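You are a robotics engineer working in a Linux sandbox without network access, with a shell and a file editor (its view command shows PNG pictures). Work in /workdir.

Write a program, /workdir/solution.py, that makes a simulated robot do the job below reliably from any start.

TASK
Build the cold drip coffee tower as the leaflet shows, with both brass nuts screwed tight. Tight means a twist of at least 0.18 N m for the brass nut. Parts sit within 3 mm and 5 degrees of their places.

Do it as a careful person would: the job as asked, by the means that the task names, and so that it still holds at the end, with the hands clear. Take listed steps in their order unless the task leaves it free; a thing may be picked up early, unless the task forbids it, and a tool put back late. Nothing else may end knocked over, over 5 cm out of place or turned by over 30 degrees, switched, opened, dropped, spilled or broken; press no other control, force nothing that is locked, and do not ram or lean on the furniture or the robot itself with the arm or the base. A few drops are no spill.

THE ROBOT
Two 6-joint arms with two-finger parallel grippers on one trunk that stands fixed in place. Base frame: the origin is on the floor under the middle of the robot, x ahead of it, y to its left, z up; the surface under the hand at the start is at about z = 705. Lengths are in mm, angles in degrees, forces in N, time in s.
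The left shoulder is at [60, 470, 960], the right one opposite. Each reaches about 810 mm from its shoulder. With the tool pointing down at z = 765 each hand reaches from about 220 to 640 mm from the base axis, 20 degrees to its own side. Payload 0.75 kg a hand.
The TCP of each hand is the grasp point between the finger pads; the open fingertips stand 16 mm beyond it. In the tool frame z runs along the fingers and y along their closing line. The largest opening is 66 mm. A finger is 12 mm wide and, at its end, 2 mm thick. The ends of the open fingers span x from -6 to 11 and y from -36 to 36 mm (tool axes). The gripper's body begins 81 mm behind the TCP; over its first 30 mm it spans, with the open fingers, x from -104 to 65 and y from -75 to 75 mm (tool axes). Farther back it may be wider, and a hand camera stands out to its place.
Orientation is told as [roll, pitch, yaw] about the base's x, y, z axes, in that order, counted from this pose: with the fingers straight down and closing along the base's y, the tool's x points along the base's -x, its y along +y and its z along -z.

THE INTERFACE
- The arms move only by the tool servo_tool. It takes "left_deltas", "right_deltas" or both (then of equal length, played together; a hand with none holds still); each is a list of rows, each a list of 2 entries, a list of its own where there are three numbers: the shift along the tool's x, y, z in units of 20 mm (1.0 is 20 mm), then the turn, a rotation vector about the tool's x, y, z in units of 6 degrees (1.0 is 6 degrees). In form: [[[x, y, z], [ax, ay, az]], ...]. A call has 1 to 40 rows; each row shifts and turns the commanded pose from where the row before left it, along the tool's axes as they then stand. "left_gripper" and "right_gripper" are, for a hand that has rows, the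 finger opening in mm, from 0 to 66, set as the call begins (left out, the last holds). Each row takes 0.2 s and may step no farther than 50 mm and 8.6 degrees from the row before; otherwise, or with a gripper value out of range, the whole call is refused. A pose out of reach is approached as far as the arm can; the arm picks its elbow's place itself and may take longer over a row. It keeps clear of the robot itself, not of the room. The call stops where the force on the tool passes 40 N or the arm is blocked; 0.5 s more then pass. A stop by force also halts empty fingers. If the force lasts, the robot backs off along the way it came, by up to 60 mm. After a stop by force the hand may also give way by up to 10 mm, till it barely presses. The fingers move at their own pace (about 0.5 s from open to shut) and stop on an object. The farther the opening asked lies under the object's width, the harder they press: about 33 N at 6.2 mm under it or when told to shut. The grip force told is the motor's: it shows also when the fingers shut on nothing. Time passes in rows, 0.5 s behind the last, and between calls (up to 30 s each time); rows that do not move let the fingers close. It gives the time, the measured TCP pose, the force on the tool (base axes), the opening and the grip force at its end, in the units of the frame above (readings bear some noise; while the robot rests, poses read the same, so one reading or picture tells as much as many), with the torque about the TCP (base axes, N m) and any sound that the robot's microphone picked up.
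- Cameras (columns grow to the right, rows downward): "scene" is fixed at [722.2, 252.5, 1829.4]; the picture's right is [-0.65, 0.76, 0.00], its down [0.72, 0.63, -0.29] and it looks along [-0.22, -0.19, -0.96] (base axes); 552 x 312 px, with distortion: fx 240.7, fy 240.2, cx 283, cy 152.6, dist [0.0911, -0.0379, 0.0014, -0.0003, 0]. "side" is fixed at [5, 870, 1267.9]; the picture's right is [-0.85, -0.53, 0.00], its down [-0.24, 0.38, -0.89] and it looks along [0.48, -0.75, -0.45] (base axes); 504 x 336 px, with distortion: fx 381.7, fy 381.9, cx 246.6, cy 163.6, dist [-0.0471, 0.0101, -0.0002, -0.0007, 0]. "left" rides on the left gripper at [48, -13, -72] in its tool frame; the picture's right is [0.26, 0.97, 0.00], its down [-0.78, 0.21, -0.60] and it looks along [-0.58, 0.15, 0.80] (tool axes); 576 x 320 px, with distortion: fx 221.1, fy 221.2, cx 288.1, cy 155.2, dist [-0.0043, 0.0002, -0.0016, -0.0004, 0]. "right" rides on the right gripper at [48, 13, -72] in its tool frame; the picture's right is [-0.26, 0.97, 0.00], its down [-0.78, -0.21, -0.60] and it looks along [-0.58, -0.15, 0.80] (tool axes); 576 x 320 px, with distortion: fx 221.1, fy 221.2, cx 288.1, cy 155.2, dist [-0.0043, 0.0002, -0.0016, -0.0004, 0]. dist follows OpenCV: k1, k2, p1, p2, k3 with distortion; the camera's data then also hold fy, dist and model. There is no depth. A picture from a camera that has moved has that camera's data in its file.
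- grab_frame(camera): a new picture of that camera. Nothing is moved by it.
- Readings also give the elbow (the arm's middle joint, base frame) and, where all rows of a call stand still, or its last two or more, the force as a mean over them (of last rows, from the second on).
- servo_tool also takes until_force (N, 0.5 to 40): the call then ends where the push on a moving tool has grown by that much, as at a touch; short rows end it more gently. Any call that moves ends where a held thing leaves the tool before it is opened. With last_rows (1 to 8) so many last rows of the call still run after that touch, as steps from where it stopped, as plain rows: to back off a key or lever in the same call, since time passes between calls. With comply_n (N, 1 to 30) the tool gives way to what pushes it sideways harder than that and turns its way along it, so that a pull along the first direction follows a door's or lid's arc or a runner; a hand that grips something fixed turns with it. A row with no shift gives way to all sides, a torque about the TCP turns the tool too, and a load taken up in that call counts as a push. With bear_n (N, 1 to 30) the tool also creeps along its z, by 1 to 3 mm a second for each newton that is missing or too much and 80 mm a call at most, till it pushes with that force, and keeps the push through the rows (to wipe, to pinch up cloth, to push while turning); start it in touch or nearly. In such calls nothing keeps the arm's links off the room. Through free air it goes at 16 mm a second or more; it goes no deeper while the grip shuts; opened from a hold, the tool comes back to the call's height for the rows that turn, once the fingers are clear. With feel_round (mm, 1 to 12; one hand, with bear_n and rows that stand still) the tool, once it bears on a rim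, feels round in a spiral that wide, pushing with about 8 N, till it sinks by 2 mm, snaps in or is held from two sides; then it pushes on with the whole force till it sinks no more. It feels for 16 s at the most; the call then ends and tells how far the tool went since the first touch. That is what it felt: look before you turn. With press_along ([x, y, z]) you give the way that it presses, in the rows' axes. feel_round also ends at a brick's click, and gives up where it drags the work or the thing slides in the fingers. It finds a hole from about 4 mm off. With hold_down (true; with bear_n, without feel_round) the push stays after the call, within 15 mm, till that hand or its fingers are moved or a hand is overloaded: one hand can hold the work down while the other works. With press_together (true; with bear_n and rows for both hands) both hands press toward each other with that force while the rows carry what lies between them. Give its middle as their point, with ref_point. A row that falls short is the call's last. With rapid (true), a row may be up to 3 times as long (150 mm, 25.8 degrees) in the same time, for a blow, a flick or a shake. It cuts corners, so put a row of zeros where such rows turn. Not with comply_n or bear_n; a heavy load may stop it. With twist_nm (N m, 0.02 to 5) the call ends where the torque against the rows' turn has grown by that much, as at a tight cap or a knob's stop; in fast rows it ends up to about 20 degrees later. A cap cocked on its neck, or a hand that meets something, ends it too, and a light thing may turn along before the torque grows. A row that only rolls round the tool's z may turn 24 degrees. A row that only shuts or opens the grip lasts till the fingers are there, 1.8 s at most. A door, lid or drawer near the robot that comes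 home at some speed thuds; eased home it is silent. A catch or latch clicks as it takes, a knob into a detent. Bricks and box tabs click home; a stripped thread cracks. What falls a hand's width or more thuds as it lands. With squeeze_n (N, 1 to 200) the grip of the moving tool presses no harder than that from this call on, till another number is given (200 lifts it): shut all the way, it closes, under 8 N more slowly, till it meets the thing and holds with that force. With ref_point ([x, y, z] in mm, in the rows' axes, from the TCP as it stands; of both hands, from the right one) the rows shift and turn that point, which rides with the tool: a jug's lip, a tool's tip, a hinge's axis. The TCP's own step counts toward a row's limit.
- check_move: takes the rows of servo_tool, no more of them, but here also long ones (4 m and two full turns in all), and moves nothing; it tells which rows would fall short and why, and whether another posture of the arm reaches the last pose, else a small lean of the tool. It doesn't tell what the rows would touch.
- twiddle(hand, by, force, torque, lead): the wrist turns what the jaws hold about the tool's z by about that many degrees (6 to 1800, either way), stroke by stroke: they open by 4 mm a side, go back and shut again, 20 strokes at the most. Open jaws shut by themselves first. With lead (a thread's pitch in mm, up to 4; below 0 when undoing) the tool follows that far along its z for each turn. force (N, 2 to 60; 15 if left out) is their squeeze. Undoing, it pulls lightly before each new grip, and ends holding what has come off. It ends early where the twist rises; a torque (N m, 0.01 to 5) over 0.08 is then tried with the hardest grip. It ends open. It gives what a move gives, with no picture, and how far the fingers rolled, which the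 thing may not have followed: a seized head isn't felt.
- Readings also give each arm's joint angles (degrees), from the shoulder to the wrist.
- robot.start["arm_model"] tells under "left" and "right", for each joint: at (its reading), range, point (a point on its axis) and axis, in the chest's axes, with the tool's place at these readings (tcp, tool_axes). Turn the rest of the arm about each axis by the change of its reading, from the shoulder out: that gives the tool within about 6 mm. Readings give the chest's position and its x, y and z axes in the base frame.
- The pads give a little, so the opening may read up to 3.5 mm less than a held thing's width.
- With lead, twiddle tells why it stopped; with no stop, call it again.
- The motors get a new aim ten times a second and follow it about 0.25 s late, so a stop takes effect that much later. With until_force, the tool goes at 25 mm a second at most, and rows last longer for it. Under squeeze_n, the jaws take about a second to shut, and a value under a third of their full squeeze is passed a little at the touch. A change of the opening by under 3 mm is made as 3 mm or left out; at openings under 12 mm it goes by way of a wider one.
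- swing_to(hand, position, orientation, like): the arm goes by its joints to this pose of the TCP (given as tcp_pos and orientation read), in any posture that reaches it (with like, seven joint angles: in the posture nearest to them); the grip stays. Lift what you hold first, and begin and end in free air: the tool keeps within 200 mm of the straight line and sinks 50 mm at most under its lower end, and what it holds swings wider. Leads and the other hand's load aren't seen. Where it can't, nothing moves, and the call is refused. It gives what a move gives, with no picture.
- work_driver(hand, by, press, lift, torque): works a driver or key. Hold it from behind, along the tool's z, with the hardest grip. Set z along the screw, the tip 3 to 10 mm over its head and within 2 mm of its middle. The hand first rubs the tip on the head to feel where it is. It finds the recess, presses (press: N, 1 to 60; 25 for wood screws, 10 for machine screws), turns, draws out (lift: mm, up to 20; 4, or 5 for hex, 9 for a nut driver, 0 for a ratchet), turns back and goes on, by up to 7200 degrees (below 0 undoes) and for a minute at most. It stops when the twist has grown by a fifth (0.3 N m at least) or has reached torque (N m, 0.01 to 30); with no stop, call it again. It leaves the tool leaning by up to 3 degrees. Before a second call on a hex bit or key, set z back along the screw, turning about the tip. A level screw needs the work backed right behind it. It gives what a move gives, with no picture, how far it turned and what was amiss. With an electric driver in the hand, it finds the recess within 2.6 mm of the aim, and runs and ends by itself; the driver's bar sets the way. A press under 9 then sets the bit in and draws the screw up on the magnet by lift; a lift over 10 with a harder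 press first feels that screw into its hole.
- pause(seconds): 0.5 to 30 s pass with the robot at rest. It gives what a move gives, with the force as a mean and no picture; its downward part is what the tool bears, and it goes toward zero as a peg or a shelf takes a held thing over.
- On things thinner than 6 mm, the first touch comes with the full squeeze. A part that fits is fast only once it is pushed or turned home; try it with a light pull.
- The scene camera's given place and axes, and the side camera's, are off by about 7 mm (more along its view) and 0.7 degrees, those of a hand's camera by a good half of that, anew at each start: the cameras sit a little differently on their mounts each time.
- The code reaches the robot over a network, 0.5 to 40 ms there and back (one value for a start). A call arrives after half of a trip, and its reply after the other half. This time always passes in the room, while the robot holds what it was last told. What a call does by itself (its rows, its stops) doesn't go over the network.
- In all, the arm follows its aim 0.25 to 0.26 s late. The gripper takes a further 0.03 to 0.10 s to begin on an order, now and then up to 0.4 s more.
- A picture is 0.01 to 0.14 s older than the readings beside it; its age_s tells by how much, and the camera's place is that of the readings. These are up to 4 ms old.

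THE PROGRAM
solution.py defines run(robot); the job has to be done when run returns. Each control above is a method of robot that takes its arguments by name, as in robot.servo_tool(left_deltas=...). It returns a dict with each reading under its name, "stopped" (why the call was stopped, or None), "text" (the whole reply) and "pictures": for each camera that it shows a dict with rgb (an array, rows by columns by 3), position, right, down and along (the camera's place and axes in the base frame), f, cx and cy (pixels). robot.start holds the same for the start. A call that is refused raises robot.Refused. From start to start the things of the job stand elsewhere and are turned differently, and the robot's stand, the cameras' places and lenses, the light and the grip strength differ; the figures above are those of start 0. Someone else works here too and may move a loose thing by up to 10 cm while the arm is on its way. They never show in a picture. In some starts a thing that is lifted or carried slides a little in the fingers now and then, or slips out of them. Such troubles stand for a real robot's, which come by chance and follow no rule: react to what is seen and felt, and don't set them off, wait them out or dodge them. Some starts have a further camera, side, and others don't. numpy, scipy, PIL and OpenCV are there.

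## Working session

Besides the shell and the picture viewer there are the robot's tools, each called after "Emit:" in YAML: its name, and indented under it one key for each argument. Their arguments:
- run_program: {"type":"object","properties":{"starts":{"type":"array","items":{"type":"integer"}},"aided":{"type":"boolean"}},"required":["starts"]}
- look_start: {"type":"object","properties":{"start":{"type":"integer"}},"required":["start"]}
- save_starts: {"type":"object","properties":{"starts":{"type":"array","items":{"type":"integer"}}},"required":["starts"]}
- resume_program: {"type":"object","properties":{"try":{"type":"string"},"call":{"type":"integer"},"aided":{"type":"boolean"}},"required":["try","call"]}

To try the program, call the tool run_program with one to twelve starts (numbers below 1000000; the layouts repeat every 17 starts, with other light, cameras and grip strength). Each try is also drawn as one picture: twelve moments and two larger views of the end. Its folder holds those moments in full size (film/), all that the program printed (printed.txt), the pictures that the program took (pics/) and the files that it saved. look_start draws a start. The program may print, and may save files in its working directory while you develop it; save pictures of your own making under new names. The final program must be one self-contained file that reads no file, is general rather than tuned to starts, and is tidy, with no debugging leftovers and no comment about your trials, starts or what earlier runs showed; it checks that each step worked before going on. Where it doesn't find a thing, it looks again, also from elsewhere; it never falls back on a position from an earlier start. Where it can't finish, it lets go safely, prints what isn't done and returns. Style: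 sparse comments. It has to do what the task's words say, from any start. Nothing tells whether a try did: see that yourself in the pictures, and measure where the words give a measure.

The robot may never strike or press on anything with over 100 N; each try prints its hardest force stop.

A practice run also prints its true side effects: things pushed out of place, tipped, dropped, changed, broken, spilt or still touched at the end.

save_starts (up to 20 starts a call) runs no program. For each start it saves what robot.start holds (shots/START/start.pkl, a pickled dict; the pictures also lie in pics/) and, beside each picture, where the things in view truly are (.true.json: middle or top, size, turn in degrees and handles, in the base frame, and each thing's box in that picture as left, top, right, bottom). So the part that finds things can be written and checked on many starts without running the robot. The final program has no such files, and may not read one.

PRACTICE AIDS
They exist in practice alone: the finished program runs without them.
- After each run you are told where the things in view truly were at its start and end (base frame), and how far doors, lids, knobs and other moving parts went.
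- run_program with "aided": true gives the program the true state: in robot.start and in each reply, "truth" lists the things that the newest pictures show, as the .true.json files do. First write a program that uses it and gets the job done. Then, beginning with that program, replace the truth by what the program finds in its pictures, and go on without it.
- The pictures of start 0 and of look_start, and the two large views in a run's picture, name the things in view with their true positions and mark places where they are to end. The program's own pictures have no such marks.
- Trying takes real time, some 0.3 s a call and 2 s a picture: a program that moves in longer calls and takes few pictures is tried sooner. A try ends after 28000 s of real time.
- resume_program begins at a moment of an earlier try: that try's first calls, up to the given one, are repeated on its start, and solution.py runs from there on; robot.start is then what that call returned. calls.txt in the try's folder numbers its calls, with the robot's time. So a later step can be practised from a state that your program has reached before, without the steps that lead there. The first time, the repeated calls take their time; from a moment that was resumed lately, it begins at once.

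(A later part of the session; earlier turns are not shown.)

```bash
cd /workdir; ls; wc -l src/*.py dev/*.py tools/*.py; cat mk.sh; cat src/a_geom.py src/b_shapes.py
```

```text
ck
dev
mk.sh
pics
runs
shots
solution.py
src
start0
tools
v
  184 src/a_geom.py
  161 src/b_shapes.py
  168 src/c_view.py
  129 src/d_fit.py
  155 src/e_arm.py
   55 src/f_room.py
  103 src/g_cell.py
   53 src/h_grasp.py
   21 dev/p1.py
   18 dev/p2.py
   16 dev/p3.py
   18 dev/p4.py
    9 dev/p5.py
   58 dev/probe_lib.py
   18 dev/q1.py
   23 dev/q2.py
   11 dev/q3.py
   43 dev/q4.py
   22 dev/q5.py
   16 dev/q6.py
   41 dev/rec.py
   14 tools/an1.py
   35 tools/an2.py
    9 tools/an3.py
   21 tools/an4.py
   62 tools/ba.py
   17 tools/cam.py
   23 tools/kin.py
  120 tools/load.py
    9 tools/mkcell.py
   16 tools/mont.py
   11 tools/tri_finger.py
    6 tools/up.py
 1665 total
#!/bin/sh
# usage: mk.sh [dev files...]  -> solution.py
cd /workdir && cat src/[a-y]_*.py "$@" > solution.py && python -c "compile(open('solution.py').read(),'s','exec')"
"""Builds the cold drip coffee tower with two arms, guided by the hand cameras."""
import copy
import itertools

import cv2
import numpy as np
from scipy.sparse.csgraph import dijkstra

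cv2.setNumThreads(1)

TABLE = 705.0
EX, EY, EZ = np.eye(3)
rad, deg, norm = np.radians, np.degrees, np.linalg.norm


class Trouble(Exception):
    """A step did not work."""


# ---------------------------------------------------------------- geometry

def unit(v):
    return v / np.maximum(norm(v, axis=-1, keepdims=True), 1e-12)


def rot(vector):
    return cv2.Rodrigues(np.asarray(vector, float))[0]


def rotvec(R):
    v = np.array([R[2, 1] - R[1, 2], R[0, 2] - R[2, 0], R[1, 0] - R[0, 1]]) / 2
    sine, cosine = norm(v), (np.trace(R) - 1) / 2
    if cosine < -0.99:
        return cv2.Rodrigues(np.ascontiguousarray(R))[0].ravel()
    return v * np.arctan2(sine, cosine) / max(sine, 1e-12)


def rx(a):
    c, s = np.cos(a), np.sin(a)
    return np.array([[1, 0, 0], [0, c, -s], [0, s, c]])


def ry(a):
    c, s = np.cos(a), np.sin(a)
    return np.array([[c, 0, s], [0, 1, 0], [-s, 0, c]])


def rz(a):
    c, s = np.cos(a), np.sin(a)
    return np.array([[c, -s, 0], [s, c, 0], [0, 0, 1]])


def squared_up(R):
    u, _, v = np.linalg.svd(np.asarray(R, float))
    return u @ v


def pose(p=(0, 0, 0), R=np.eye(3)):
    T = np.eye(4)
    T[:3, :3], T[:3, 3] = R, p
    return T


def inverse(T):
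    return pose(-T[:3, :3].T @ T[:3, 3], T[:3, :3].T)


def apply(T, points):
    return np.asarray(points, float) @ T[:3, :3].T + T[:3, 3]


def shifted(T, step):
    return pose(T[:3, 3] + step, T[:3, :3])


def nudged(T, x):
    """T shifted by x[:3] and turned about its own origin by x[3:], both in the outer axes."""
    return pose(T[:3, 3] + x[:3], rot(x[3:]) @ T[:3, :3])


def difference(A, B):
    """The nudge that takes B to A."""
    return np.r_[A[:3, 3] - B[:3, 3], rotvec(A[:3, :3] @ B[:3, :3].T)]


def angle(a, b):
    return np.arccos(np.clip(unit(a) @ unit(b), -1, 1))


def turn_onto(a, b):
    axis = np.cross(a, b)
    if norm(axis) < 1e-9:
        axis = np.cross(a, EX if abs(a[0]) < 0.9 else EY)
    return rot(unit(axis) * angle(a, b))


def wrap(a):
    return (a + np.pi) % (2 * np.pi) - np.pi


def cross_matrices(v):
    o = np.zeros(len(v))
    return np.stack([o, -v[:, 2], v[:, 1], v[:, 2], o, -v[:, 0], -v[:, 1], v[:, 0], o], 1).reshape(-1, 3, 3)


def camera_pose(picture):
    return pose(picture["position"], squared_up(np.array([picture[k] for k in ("right", "down", "along")]).T))


# ---------------------------------------------------------------- kinematics

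class Chain:
    """One arm's kinematics. Angles are radians, signed alike for both arms."""

    JOINTS = [0, 1, 3, 4, 5, 6]

    def __init__(self, start, name):
        model = start["arm_model"][name]
        chest = np.round(start["chest position"])
        points = np.array(model["point"])[self.JOINTS] + chest
        flip = np.sign(model["axis"][0][2])
        self.signs = np.array([flip, 1, 1, flip, 1, flip])
        self.limits = rad(np.array(model["range"])[self.JOINTS])
        at = rad(np.array(model["at"])[self.JOINTS]) * self.signs
        tool = pose(model["tcp"] + chest, squared_up(np.array(model["tool_axes"]).T))
        self.shoulder = points[1]
        upper = (rz(at[0]) @ ry(at[1])).T @ (points[2] - points[1])
        self.upper, self.bend = norm(upper), np.arctan2(upper[0], upper[2])
        self.fore = norm(points[4] - points[2])
        self.hand = norm(tool[:3, 3] - points[4])
        self.told_mount = inverse(tool) @ camera_pose(start["pictures"][name])
        self.mount = self.told_mount.copy()
        self.offsets = np.zeros(6)

    def links(self, q):
        """Tool pose, joint axes and a point on each axis."""
        waist = rz(q[0])
        elbow = self.shoulder + self.upper * waist @ ry(q[1] + self.bend)[:, 2]
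        fore = waist @ ry(q[1] + q[2])
        wrist = elbow + self.fore * fore[:, 2]
        rolled = fore @ rz(q[3])
        R = rolled @ ry(q[4]) @ rz(q[5])
        axes = np.array([EZ, waist[:, 1], waist[:, 1], fore[:, 2], rolled[:, 1], R[:, 2]])
        points = np.array([self.shoulder, self.shoulder, elbow, wrist, wrist, wrist])
        return pose(wrist + self.hand * R[:, 2], R), axes, points

    def fk(self, q):
        return self.links(q)[0]

    def jacobian(self, q, point=None):
        T, axes, points = self.links(q)
        return np.r_[np.cross(axes, (T[:3, 3] if point is None else point) - points).T, axes.T]

    def ik(self, T, near=None):
        """The elbow-up posture for a tool pose, or None out of reach."""
        w = T[:3, 3] - self.hand * T[:3, 2] - self.shoulder
        d = norm(w)
        if not abs(self.upper - self.fore) + 1 < d < self.upper + self.fore - 0.01:
            return None
        q0, slope = np.arctan2(w[1], w[0]), np.arctan2(np.hypot(w[0], w[1]), w[2])
        upper = slope - np.arccos((self.upper ** 2 + d * d - self.fore ** 2) / (2 * self.upper * d))
        fore = slope + np.arccos((self.fore ** 2 + d * d - self.upper ** 2) / (2 * self.fore * d))
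        M = (rz(q0) @ ry(fore)).T @ T[:3, :3]
        q = np.array([q0, upper - self.bend, fore - upper + self.bend, np.arctan2(M[1, 2], M[0, 2]),
                      np.arccos(np.clip(M[2, 2], -1, 1)), np.arctan2(M[2, 1], -M[2, 0])])
        if near is not None and abs(wrap(q[3] - near[3])) > np.pi / 2:
            q[3:] = wrap(q[3] + np.pi), -q[4], wrap(q[5] + np.pi)
        return q

    def slack(self, q):
        """How far the posture stays from the joint limits, the stretched elbow and the straight wrist."""
        told = q - self.offsets
        return min((told - self.limits[:, 0]).min(), (self.limits[:, 1] - told).min(),
                   q[2] - self.bend - rad(14), q[4] - rad(14), rad(115) - abs(q[3]))

    def read(self, reply, name):
        o = rad(reply[name + "_orientation"])
        T = pose(reply[name + "_tcp_pos"], rz(o[2]) @ ry(o[1]) @ rx(o[0]) @ ry(np.pi))
        rough = rad(np.array(reply[name + "_joint angles"])[self.JOINTS]) * self.signs
        fine = self.ik(T, rough)
        return fine if fine is not None and abs(fine - rough).max() < rad(0.3) else rough

    def camera(self, told):
        return self.fk(told + self.offsets) @ self.mount


# ---------------------------------------------------------------- shapes

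class Shape:
    """A rigid thing of upright tubes (r_in, r_out, z0, z1[, x]) and plates (dx, dy, z0, z1, holes as (x, r))."""

    def __init__(self, tubes=(), plates=(), wires=(), rings=()):
        self.tubes = np.array([(*t, 0)[:5] for t in tubes], float).reshape(-1, 5)
        self.plates = plates
        rings = list(rings) + [(r, z, t[4]) for t in self.tubes for r in t[:2] for z in t[2:4] if r > 0]
        lines = list(wires)
        for dx, dy, z0, z1, holes in plates:
            rings += [(r, z, x) for x, r in holes for z in (z0, z1)]
            corners = itertools.product((-dx, dx), (-dy, dy), (z0, z1))
            lines += [(a, b) for a, b in itertools.combinations(corners, 2) if np.count_nonzero(np.subtract(a, b)) == 1]
        self.rings = [ring for ring in rings if rings.count(ring) == 1]
        pieces = []
        for r, z, x in self.rings:
            a = np.linspace(0, 2 * np.pi, int(max(24, r * 5)), endpoint=False)
            out = np.c_[np.cos(a), np.sin(a), 0 * a]
            pieces.append(np.c_[r * out + [x, 0, z], np.cross(EZ, out) * r * a[1]])
        pieces += [self.line(a, b) for a, b in lines]
        self.fixed = np.vstack(pieces)
        low, high = self.fixed[:, :3].min(0), self.fixed[:, :3].max(0)
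        self.middle, self.height = (low + high) / 2, high[2]
        self.radius = norm(self.fixed[:, :3] - self.middle, axis=1).max()

    @staticmethod
    def line(a, b):
        n = int(norm(np.subtract(b, a)) / 1.2) + 1
        step = np.subtract(b, a) / n
        return np.c_[a + step * (np.arange(n)[:, None] + 0.5), np.tile(step, (n, 1))]

    def edges(self, eye):
        """Points on the edges and outlines seen from the eye, each with the step to its neighbour."""
        pieces = [self.fixed]
        for _, r, z0, z1, x in self.tubes:
            away = np.hypot(eye[0] - x, eye[1])
            if away > r * 1.02:
                for a in np.arctan2(eye[1], eye[0] - x) + np.array([1, -1]) * np.arccos(r / away):
                    u, v = x + r * np.cos(a), r * np.sin(a)
                    pieces.append(self.line((u, v, z0), (u, v, z1)))
        both = np.vstack(pieces)
        return both[:, :3], both[:, 3:]

    def blocks(self, points, eye, skin=0.25):
        """Which of the straight ways from the points to the eye pass through the thing."""
        d = eye - points
        d = np.where(abs(d) < 1e-6, 1e-6, d)
        hit = np.zeros(len(points), bool)
        for r0, r1, z0, z1, x in self.tubes:
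            t = np.clip((np.array([[z0 + skin], [z1 - skin]]) - points[:, 2]) / d[:, 2], 0, 1)
            p, a = points[:, :2] - [x, 0], (d[:, :2] ** 2).sum(1)
            b, c = (p * d[:, :2]).sum(1), (p * p).sum(1)
            nearest = np.clip(-b / a, t.min(0), t.max(0))
            hit |= ((t[0] != t[1]) & ((a * nearest + 2 * b) * nearest + c < (r1 - skin) ** 2)
                    & (((a * t + 2 * b) * t + c).max(0) > (r0 + skin) ** 2))
        for dx, dy, z0, z1, holes in self.plates:
            box = np.array([[[skin - dx, skin - dy, z0 + skin]], [[dx - skin, dy - skin, z1 - skin]]])
            t = (box - points) / d
            t = np.clip([t.min(0).max(1), t.max(0).min(1)], 0, 1)
            inside = t[0] < t[1]
            ends = points[:, :2] + t[:, :, None] * d[:, :2]
            for x, r in holes:
                inside &= norm(ends - [x, 0], axis=2).max(0) > r + skin
            hit |= inside
        return hit

    def distance(self, points):
        x, y, z = points.T
        least = np.full(len(points), np.inf)
        for r0, r1, z0, z1, at in self.tubes:
            r = np.hypot(x - at, y)
            least = np.minimum(least, outside(np.maximum(r - r1, r0 - r) if r0 else r - r1, np.maximum(z0 - z, z - z1)))
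        for dx, dy, z0, z1, holes in self.plates:
            flat = outside(abs(x) - dx, abs(y) - dy)
            for at, r in holes:
                flat = np.maximum(flat, r - np.hypot(x - at, y))
            least = np.minimum(least, outside(flat, np.maximum(z0 - z, z - z1)))
        return least

    def balls(self):
        """Balls (x, y, z, r) that roughly make up the outside."""
        balls = [filled(-dx, dx, -dy, dy, z0, z1, 6) for dx, dy, z0, z1, _ in self.plates]
        for _, r, z0, z1, x in self.tubes:
            small = min(r, 5, (z1 - z0) / 2 + 1)
            turns = np.linspace(0, 2 * np.pi, int((r - small) * 0.8) + 1, endpoint=False)
            balls.append([(x + (r - small) * np.cos(a), (r - small) * np.sin(a), z, small)
                          for z in spread(z0, z1, small, 2.5) for a in turns])
        return np.vstack(balls)


def outside(a, b):
    return np.hypot(np.maximum(a, 0), np.maximum(b, 0)) + np.minimum(np.maximum(a, b), 0)


def spread(a, b, r, pitch=1.3):
    if b - a <= 2 * r:
        return [(a + b) / 2]
    return np.linspace(a + 0.9 * r, b - 0.9 * r, int((b - a - 1.8 * r) / (pitch * r)) + 2)


def filled(x0, x1, y0, y1, z0, z1, r):
    return np.array(list(itertools.product(spread(x0, x1, r), spread(y0, y1, r), spread(z0, z1, r), [r])))


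class Body:
    """A shape at a pose."""

    def __init__(self, kind, T, shape=None):
        self.kind, self.shape, self.T = kind, shape or SHAPES[kind], T
        self.score = 0.0

    @property
    def middle(self):
        return apply(self.T, self.shape.middle)

    @property
    def tilt(self):
        return angle(self.T[:3, 2], EZ)

    def blocks(self, points, eye):
        d = eye - points
        t = np.clip(((self.middle - points) * d).sum(1) / (d * d).sum(1), 0, 1)
        near = norm(points + t[:, None] * d - self.middle, axis=1) < self.shape.radius
        if near.any():
            back = inverse(self.T)
            near[near] = self.shape.blocks(apply(back, points[near]), apply(back, eye))
        return near


ROD = 75.0
SHAPES = {
    "base": Shape([t + (x,) for x in (-ROD, ROD) for t in ((0, 7, 23, 103), (0, 4, 103, 223))],
                  [(100, 60, 0, 23, [])], rings=[(30, 23, 0)]),
    "jar": Shape([(0, 28.5, 0, 3), (26.3, 28.5, 3, 62)]),
    "strainer": Shape([(0, 24.7, 0, 2), (21.8, 24.7, 2, 7), (21.8, 29, 7, 17)]),
    "shelf": Shape(plates=[(95, 27, 0, 10, [(0, 17.5), (-ROD, 5.5), (ROD, 5.5)])]),
    "cup": Shape([(3, 16.3, 0, 16), (3, 27, 16, 19), (24.7, 27, 19, 64)]),
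    "filter": Shape([(0, 23, 0, 3), (0, 4, 3, 66)]),
    "spreader": Shape([(4.8, 23.3, 0, 5.5), (4.8, 27, 5.5, 15)]),
    "sleeve": Shape([(4.8, 9, 0, 84)]),
    "nut": Shape([(4.2, 8.3, 0, 5), (4.2, 14, 5, 16)]),
    "tank": Shape([(4, 16.3, 0, 14), (4, 28.5, 14, 17), (26.2, 28.5, 17, 74)]),
    "valve": Shape([(0, 4, 0, 22), (0, 7, 22, 26), (0, 3.5, 26, 79.5), (0, 6.5, 79.5, 100)]),
    "lid": Shape([(7.4, 24.8, 0, 5.3), (7.4, 28.5, 5.3, 15)]),
    "board": Shape(plates=[(122.5, 170, 0, 9, [])]),
}


FINGER_EDGES = np.array([[(13.01, 11.32, -7.11), (8.99, 2.95, 12.47)], [(8.39, 0.16, 15.86), (0.16, 0.07, 15.56)],
                         [(-3.11, 0.46, 11.17), (-10.16, 2.38, -8.98)]])


def finger_pieces(opening):
    tip = [(x, y, 16) for x in (-1.5, 9) for y in (0, 2.5)]
    mid = [(x, y, -33) for x in (-19, 18) for y in (6, 22)]
    bump = [(x, y, z) for x, z in ((17, -33), (26, -42), (26, -52), (-24, -52), (-19, -33)) for y in (6, 26)]
    root = [(x, y, z) for x in (-24, 19) for y in (6, 26) for z in (-52, -81)]
    return [(np.array(p, float) + [0, opening / 2, 0]) * [1, side, 1] for side in (1, -1) for p in (tip + mid, bump, root)]
```

```bash
cd /workdir; cat src/c_view.py src/d_fit.py
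```

```text
# ---------------------------------------------------------------- pictures and self-calibration

PLAY = rad([0.08, 0.08, 0.08, 0.16, 0.12, 0.35])


class View:
    """An undistorted picture of a hand camera, with the fingers masked out."""

    def __init__(self, picture, chain, told, opening):
        self.K = np.array([[picture["f"], 0, picture["cx"]], [0, picture.get("fy", picture["f"]), picture["cy"]],
                           [0, 0, 1]])
        rgb = np.ascontiguousarray(picture["rgb"], np.uint8)
        self.size = rgb.shape[1::-1]
        maps = cv2.initUndistortRectifyMap(self.K, np.array(picture.get("dist", np.zeros(5))), None, self.K,
                                           self.size, cv2.CV_32FC1)
        self.rgb = cv2.remap(rgb, *maps, cv2.INTER_CUBIC, borderMode=cv2.BORDER_REPLICATE)
        self.smooth = cv2.GaussianBlur(self.rgb.astype(np.float32), (0, 0), 0.5)
        self.grain = 3 + 1.2 * np.median(norm(self.smooth[::4, 2:] - self.smooth[::4, :-2], axis=2)) / 2
        self.chain, self.told, self.opening = chain, told, opening
        self.play = np.zeros(6)
        self.locate()

    def locate(self):
        self.T = self.chain.camera(self.told + self.play)
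        self.tool = self.T @ inverse(self.chain.mount)
        self.free = np.zeros(self.size[::-1], np.uint8)
        self.free[2:-2, 2:-2] = 1
        for corners in finger_pieces(self.opening):
            self.cover(apply(self.tool, corners))
        self.free = cv2.erode(self.free, np.ones((7, 7), np.uint8))

    def cover(self, corners):
        """Masks the outline of a convex body."""
        c = apply(inverse(self.T), corners)
        front, back = c[c[:, 2] > 5], c[c[:, 2] <= 5]
        if len(front):
            cuts = [a + (b - a) * (a[2] - 5) / (a[2] - b[2]) for a in front for b in back]
            uv = np.vstack([front] + cuts) @ self.K.T
            hull = cv2.convexHull(np.clip(uv[:, :2] / uv[:, 2:], -2e4, 2e4).round().astype(np.int32))
            cv2.fillConvexPoly(self.free, hull, 0)

    def project(self, points, T=None):
        T = self.T if T is None else T
        c = (points - T[:3, 3]) @ T[:3, :3]
        depth = np.maximum(c[..., 2], 1e-3)
        return c[..., :2] / depth[..., None] * self.K[[0, 1], [0, 1]] + self.K[:2, 2], depth

    def rays(self, uv):
        return np.c_[uv, np.ones(len(uv))] @ np.linalg.inv(self.K).T @ self.T[:3, :3].T

    def sees(self, uv):
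        u = np.clip(uv[..., 0] + 0.5, 0, self.size[0] - 1).astype(int)
        v = np.clip(uv[..., 1] + 0.5, 0, self.size[1] - 1).astype(int)
        return self.free[v, u] > 0

    def joint_map(self):
        return self.chain.jacobian(self.told + self.play + self.chain.offsets, self.T[:3, 3])


def table_features(view, step=1.3, half=420):
    """SIFT features of the picture laid flat on the table: pixels, places and descriptors."""
    middle = view.T[:3, 3] + view.T[:3, 2] * 200
    axis = np.arange(-half, half, step)
    grid = np.stack([*np.meshgrid(middle[0] + axis, middle[1] + axis), np.full((len(axis),) * 2, TABLE)], -1)
    uv, depth = view.project(grid)
    usable = view.sees(uv) & (depth > 50) & (norm(grid - view.T[:3, 3], axis=-1) < 620) & (grid[..., 0] > 170)
    grey = cv2.GaussianBlur(view.rgb.astype(np.float32).sum(2), (0, 0), 0.5)
    flat = cv2.remap(np.log(grey + 60), uv.astype(np.float32), None, cv2.INTER_CUBIC, borderMode=cv2.BORDER_REPLICATE)
    flat = np.uint8(128 + 127 * np.tanh(7 * (flat - cv2.GaussianBlur(flat, (0, 0), 10))))
    sift = cv2.SIFT_create(1500, contrastThreshold=0.02, edgeThreshold=14, enable_precise_upscale=True)
    spots = {k.pt: k for k in sift.detect(flat, cv2.erode(usable.astype(np.uint8), np.ones((9, 9))))}
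    for k in spots.values():
        k.angle = 0
    keys, words = sift.compute(flat, list(spots.values()))
    if len(keys) < 10:
        return None
    places = np.array([k.pt for k in keys]) * step - half + middle[:2]
    pixels = view.project(np.c_[places, np.full(len(places), TABLE)])[0]
    return pixels, places, np.sqrt(words / (words.sum(1, keepdims=True) + 1e-6))


def table_matches(views):
    features = [table_features(v) for v in views]
    matches = []
    for (i, a), (j, b) in itertools.combinations([f for f in enumerate(features) if f[1]], 2):
        near = (abs(a[1][:, None, 0] - b[1][:, 0]) < 90) & (abs(a[1][:, None, 1] - b[1][:, 1]) < 90)
        gap = np.sqrt(np.maximum(2 - 2 * (a[2] @ b[2].T) * near, 0))
        best, two = gap.argmin(1), np.partition(gap, 1, axis=1)[:, :2]
        mine = np.flatnonzero((two[:, 0] < 0.82 * two[:, 1]) & (gap.argmin(0)[best] == np.arange(len(best))))
        if len(mine) >= 12:
            agree = cv2.findHomography(a[1][mine], b[1][best[mine]], cv2.RANSAC, 1.8)[1]
            if agree is not None and agree.sum() >= 10:
                mine = mine[agree.ravel() > 0]
                matches.append((i, j, a[0][mine], b[0][best[mine]]))
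    return matches


def on_table(view, uv, height):
    """Where pixels meet the table, how that moves with the camera and the table, and its covariance."""
    d = view.rays(uv)
    reach = (height - view.T[2, 3]) / d[:, 2]
    along = (np.eye(3) - d[:, :, None] / d[:, 2, None, None] * EZ)[:, :2]
    slope = np.concatenate([along, -along @ cross_matrices(d * reach[:, None])], 2)
    blur = along @ view.T[:3, :2] * (0.5 * reach / view.K[0, 0])[:, None, None]
    return view.T[:2, 3] + d[:, :2] * reach[:, None], slope, d[:, :2] / d[:, 2:], blur @ blur.transpose(0, 2, 1)


def own_fingers(views):
    """The median of one camera's pictures, in which only its fingers stay sharp, and their edges."""
    view = copy.copy(views[0])
    view.smooth, view.free = np.median([v.smooth for v in views], axis=0), np.ones_like(view.free)
    edges = FINGER_EDGES + [0, view.opening / 2, 0]
    return view, Body("fingers", np.eye(4), Shape(wires=np.vstack([edges, edges * [1, -1, 1]])))


def finger_terms(view, fingers, reach):
    """The normal equations that the fingers' edges give for the camera's mount."""
    mount = view.chain.mount
    points, uv, normal, slope = outline(fingers, view, mount, [])
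    places, strengths = crossings(view, uv, normal, reach)
    J = np.c_[slope, np.cross(points - mount[:3, 3], slope)]
    w = 2 * strengths[:, 0] / (1 + (4 * places[:, 0] / reach) ** 2)
    return J.T * w @ J, J.T * w @ places[:, 0]


def calibrate(chains, views):
    """Finds the joints' zero errors and the cameras' mounts from the table's grain; gives the matches per view."""
    matches = table_matches(views)
    fingers = [own_fingers([v for v in views if v.chain is chain]) for chain in chains]
    n, first = len(views), 12 * len(chains)
    sigma = np.r_[np.tile(np.r_[[rad(2.5)] * 6, [3.0] * 3, [rad(0.4)] * 3], len(chains)), np.tile(PLAY, n), 3.0]
    x = np.zeros(len(sigma))
    for turn in range(15):
        H, g, counts = np.zeros((6 * n + 1,) * 2), np.zeros(6 * n + 1), np.zeros(n, int)
        for i, j, a, b in matches:
            A, B = on_table(views[i], a, TABLE + x[-1]), on_table(views[j], b, TABLE + x[-1])
            white = np.linalg.inv(np.linalg.cholesky(A[3] + B[3]))
            r = (white @ (A[0] - B[0])[:, :, None])[:, :, 0]
            J = white @ np.concatenate([A[1], -B[1], (A[2] - B[2])[:, :, None]], 2)
            miss = norm(r, axis=1)
            w = np.repeat((1 + (miss / max(1.5, 60 * 0.55 ** turn)) ** 2) ** -2 / 4, 2)
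            J, cols = J.reshape(-1, 13), np.r_[6 * i:6 * i + 6, 6 * j:6 * j + 6, 6 * n]
            H[np.ix_(cols, cols)] += J.T * w @ J
            g[cols] += J.T * w @ r.ravel()
            counts[[i, j]] += (miss < 2).sum()
        G = np.zeros((6 * n + 1, len(x)))
        G[-1, -1] = 1
        for i, view in enumerate(views):
            rows, k = slice(6 * i, 6 * i + 6), 12 * chains.index(view.chain)
            G[rows, k:k + 6] = G[rows, first + 6 * i:first + 6 * i + 6] = view.joint_map()
            G[rows, k + 6:k + 12] = np.kron(np.eye(2), view.tool[:3, :3])
        H, g = G.T @ H @ G + np.diag(sigma ** -2), G.T @ g + x / sigma ** 2
        for k, own in enumerate(fingers if turn > 7 else []):
            mount = slice(12 * k + 6, 12 * k + 12)
            terms = finger_terms(*own, max(3, 42 - 3.5 * turn))
            H[mount, mount] += terms[0]
            g[mount] += terms[1]
        x -= np.linalg.solve(H, g)
        for k, chain in enumerate(chains):
            chain.offsets = x[12 * k:12 * k + 6].copy()
            chain.mount = nudged(chain.told_mount, x[12 * k + 6:12 * k + 12])
        for i, view in enumerate(views):
            view.play = x[first + 6 * i:first + 6 * i + 6].copy()
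            view.locate()
    calibrate.info = (x, np.sqrt(np.diag(np.linalg.inv(H))))  # DEV
    return counts


# ---------------------------------------------------------------- fitting shapes to picture edges

SWAY = rad([0.15, 0.15, 0.15, 0.2, 0.2, 0.4])
DICE = np.random.default_rng(0)


def freedom(body, shift, turn, axes=np.eye(3), pivot=None):
    """How a body may be off (mm and degrees, one sigma), as twists about its origin."""
    lever = body.T[:3, 3] - (body.middle if pivot is None else pivot)
    turns = axes * rad(turn)
    modes = np.block([[axes * shift, np.cross(turns.T, lever).T], [np.zeros((3, 3)), turns]])
    return modes[:, norm(modes, axis=0) > 0]


def outline(body, view, T, blockers, gap=3.0):
    """The body's visible edge points: places, pixels, normals and how they move per millimetre."""
    points, steps = body.shape.edges(apply(inverse(body.T), T[:3, 3]))
    points, steps = apply(body.T, points), steps @ body.T[:3, :3].T
    uv, depth = view.project(points, T)
    along = view.project(points + steps * 0.1, T)[0] - uv
    keep = view.sees(uv) & (depth > 15)
    keep &= np.diff(np.cumsum(keep * np.minimum(10 * norm(along, axis=1), gap)) // gap, prepend=0) > 0
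    for other in blockers:
        keep[keep] = ~other.blocks(points[keep], T[:3, 3])
    uv, normal = uv[keep], unit(along[keep])[:, ::-1] * [1, -1]
    slope = np.c_[normal * view.K[[0, 1], [0, 1]], -((uv - view.K[:2, 2]) * normal).sum(1)] / depth[keep, None]
    return points[keep], uv, normal, slope @ T[:3, :3].T


def crossings(view, uv, normal, reach):
    """The strongest picture edges along each normal: offsets in pixels and strengths from 0 to 1."""
    offsets = np.arange(-reach - 1.5, reach + 1.6, 0.5)
    across = normal[:, ::-1] * [1, -1]
    at = uv[:, None, None] + offsets[:, None] * normal[:, None, None] + \
        np.array([-1.5, 0, 1.5])[:, None, None] * across[:, None, None]
    strip = cv2.remap(view.smooth, at.reshape(len(uv), -1, 2).astype(np.float32), None, cv2.INTER_CUBIC,
                      borderMode=cv2.BORDER_REPLICATE).reshape(len(uv), 3, -1, 3)
    change = strip[:, :, 3:] - strip[:, :, :-3]
    g = norm(change.mean(1), axis=2) / 1.5
    askew = norm(change[:, 0] - change[:, 2], axis=2) / 3
    a, b, c = g[:, :-2], g[:, 1:-1], g[:, 2:]
    place = offsets[2:-3] + 0.25 + 0.25 * (a - c) / np.minimum(a - 2 * b + c, -1e-6)
    strength = b * b / (b * b + view.grain ** 2 + 3 * askew[:, 1:-1] ** 2)
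    strength *= (b > a) & (b >= c) & view.sees(at[:, 1, 2:-3])
    top = np.argsort(-strength, axis=1)[:, :2 + int(reach // 3)]
    return np.take_along_axis(place, top, 1), np.take_along_axis(strength, top, 1)


def snap(d, places, strengths, width):
    pull = strengths * np.exp(-0.5 * ((places - d[..., None]) / width) ** 2)
    return pull.max(-1), places[np.arange(len(places)), pull.argmax(-1)]


def settle(J, places, strengths, x0, starts, widths):
    """Moves each start to the nearest good agreement of edges and prior; gives the best and its covariance."""
    x, eye = starts, np.eye(J.shape[1])
    for width in widths:
        pull, target = snap(x @ J.T, places, strengths, width)
        weighted = (pull ** 2 / (pull + 0.15) / (1.5 * width) ** 2)[:, None, :] * J.T
        H = weighted @ J + eye
        x = np.linalg.solve(H, weighted @ target[:, :, None] - x0[:, None])[:, :, 0]
    best = np.argmax(snap(x @ J.T, places, strengths, widths[-1])[0].sum(1) - 0.7 * ((x + x0) ** 2).sum(1))
    return x[best], np.linalg.inv(H[best])


def promising(J, places, strengths, x0, reach, keep=14):
    """Draws poses from the prior and keeps those that lie on most edges."""
    steps = np.arange(-reach - 2, reach + 3, dtype=np.float32)
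    table = snap(np.tile(steps[:, None], len(J)), places, strengths, 2.0)[0]
    table[[0, -1]] = table.mean()
    x = DICE.normal(size=(2400, J.shape[1])) * DICE.uniform(0.3, 1.3, (2400, 1))
    x[0] = 0
    for spread in (0.2, 0):
        index = np.clip(x @ J.T + reach + 2.5, 0, len(steps) - 1).astype(int)
        merit = table[index, np.arange(len(J))].sum(1) - 0.7 * ((x + x0) ** 2).sum(1)
        x = x[np.argsort(-merit)[:60]]
        if spread:
            x = np.vstack([x] + [x + DICE.normal(size=x.shape) * spread for _ in range(15)])
    return x[:keep]


def fit(free, views, others=(), reach=10, fixed=(), gap=3.0):
    """Fits bodies, given as (body, freedom), to the views; all but the fixed views may sway a little.

    Each body gets its score (the share of its edges found), the number of edge points seen and its covariance.
    """
    bodies, origins = [b for b, _ in free], [b.T for b, _ in free]
    ends = np.cumsum([0] + [m.shape[1] for _, m in free] + [6 * (v not in fixed) for v in views])
    x, cameras = np.zeros(ends[-1]), [v.T for v in views]
    blockers = bodies + [b for b in others if b not in bodies]
    for body in bodies:
        body.score, body.seen, body.spread = 0.0, 0, np.eye(6) * 1e4
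    for stage, span in enumerate((reach, 4, 3)):
        found = []
        for (i, (body, modes)), (j, view) in itertools.product(enumerate(free), enumerate(views)):
            points, uv, normal, slope = outline(body, view, cameras[j], blockers, gap * (1.5 if span > 4 else 1))
            if len(uv) > 3:
                J, k = np.zeros((len(uv), len(x))), len(free) + j
                J[:, ends[i]:ends[i + 1]] = np.c_[slope, np.cross(points - body.T[:3, 3], slope)] @ modes
                if view not in fixed:
                    J[:, ends[k]:ends[k + 1]] = -np.c_[slope, np.cross(points - cameras[j][:3, 3], slope)] \
                        @ view.joint_map() * SWAY
                found.append((J, *crossings(view, uv, normal, span), np.full(len(uv), i)))
        if not found:
            return
        J, places, strengths, owner = map(np.concatenate, zip(*found))
        if span > 4:
            n, few = ends[len(free)], slice(None, None, len(J) // 500 + 1)
            part = J[few, :n], places[few], strengths[few], x[:n]
            x[:n] += settle(*part, promising(*part, span), (2.5, 2, 1.5, 1.2))[0]
        else:
            step, cover = settle(J, places, strengths, x, np.zeros((1, len(x))),
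                                 (1.6, 1.3, 1, 0.8) if stage < 2 else (0.9, 0.7, 0.6))
            x += step
            pull = snap(J @ step, places, strengths, 0.9)[0]
            for i, (body, modes) in enumerate(free):
                own = slice(ends[i], ends[i + 1])
                body.seen = int((owner == i).sum())
                body.score = pull[owner == i].sum() / (body.seen + 5)
                body.spread = modes @ cover[own, own] @ modes.T
        for i, (body, modes) in enumerate(free):
            body.T = nudged(origins[i], modes @ x[ends[i]:ends[i + 1]])
        for j, view in enumerate(views):
            if view not in fixed:
                k = len(free) + j
                cameras[j] = nudged(view.T, view.joint_map() @ (SWAY * x[ends[k]:ends[k + 1]]))
    fit.cameras = cameras  # DEV
```

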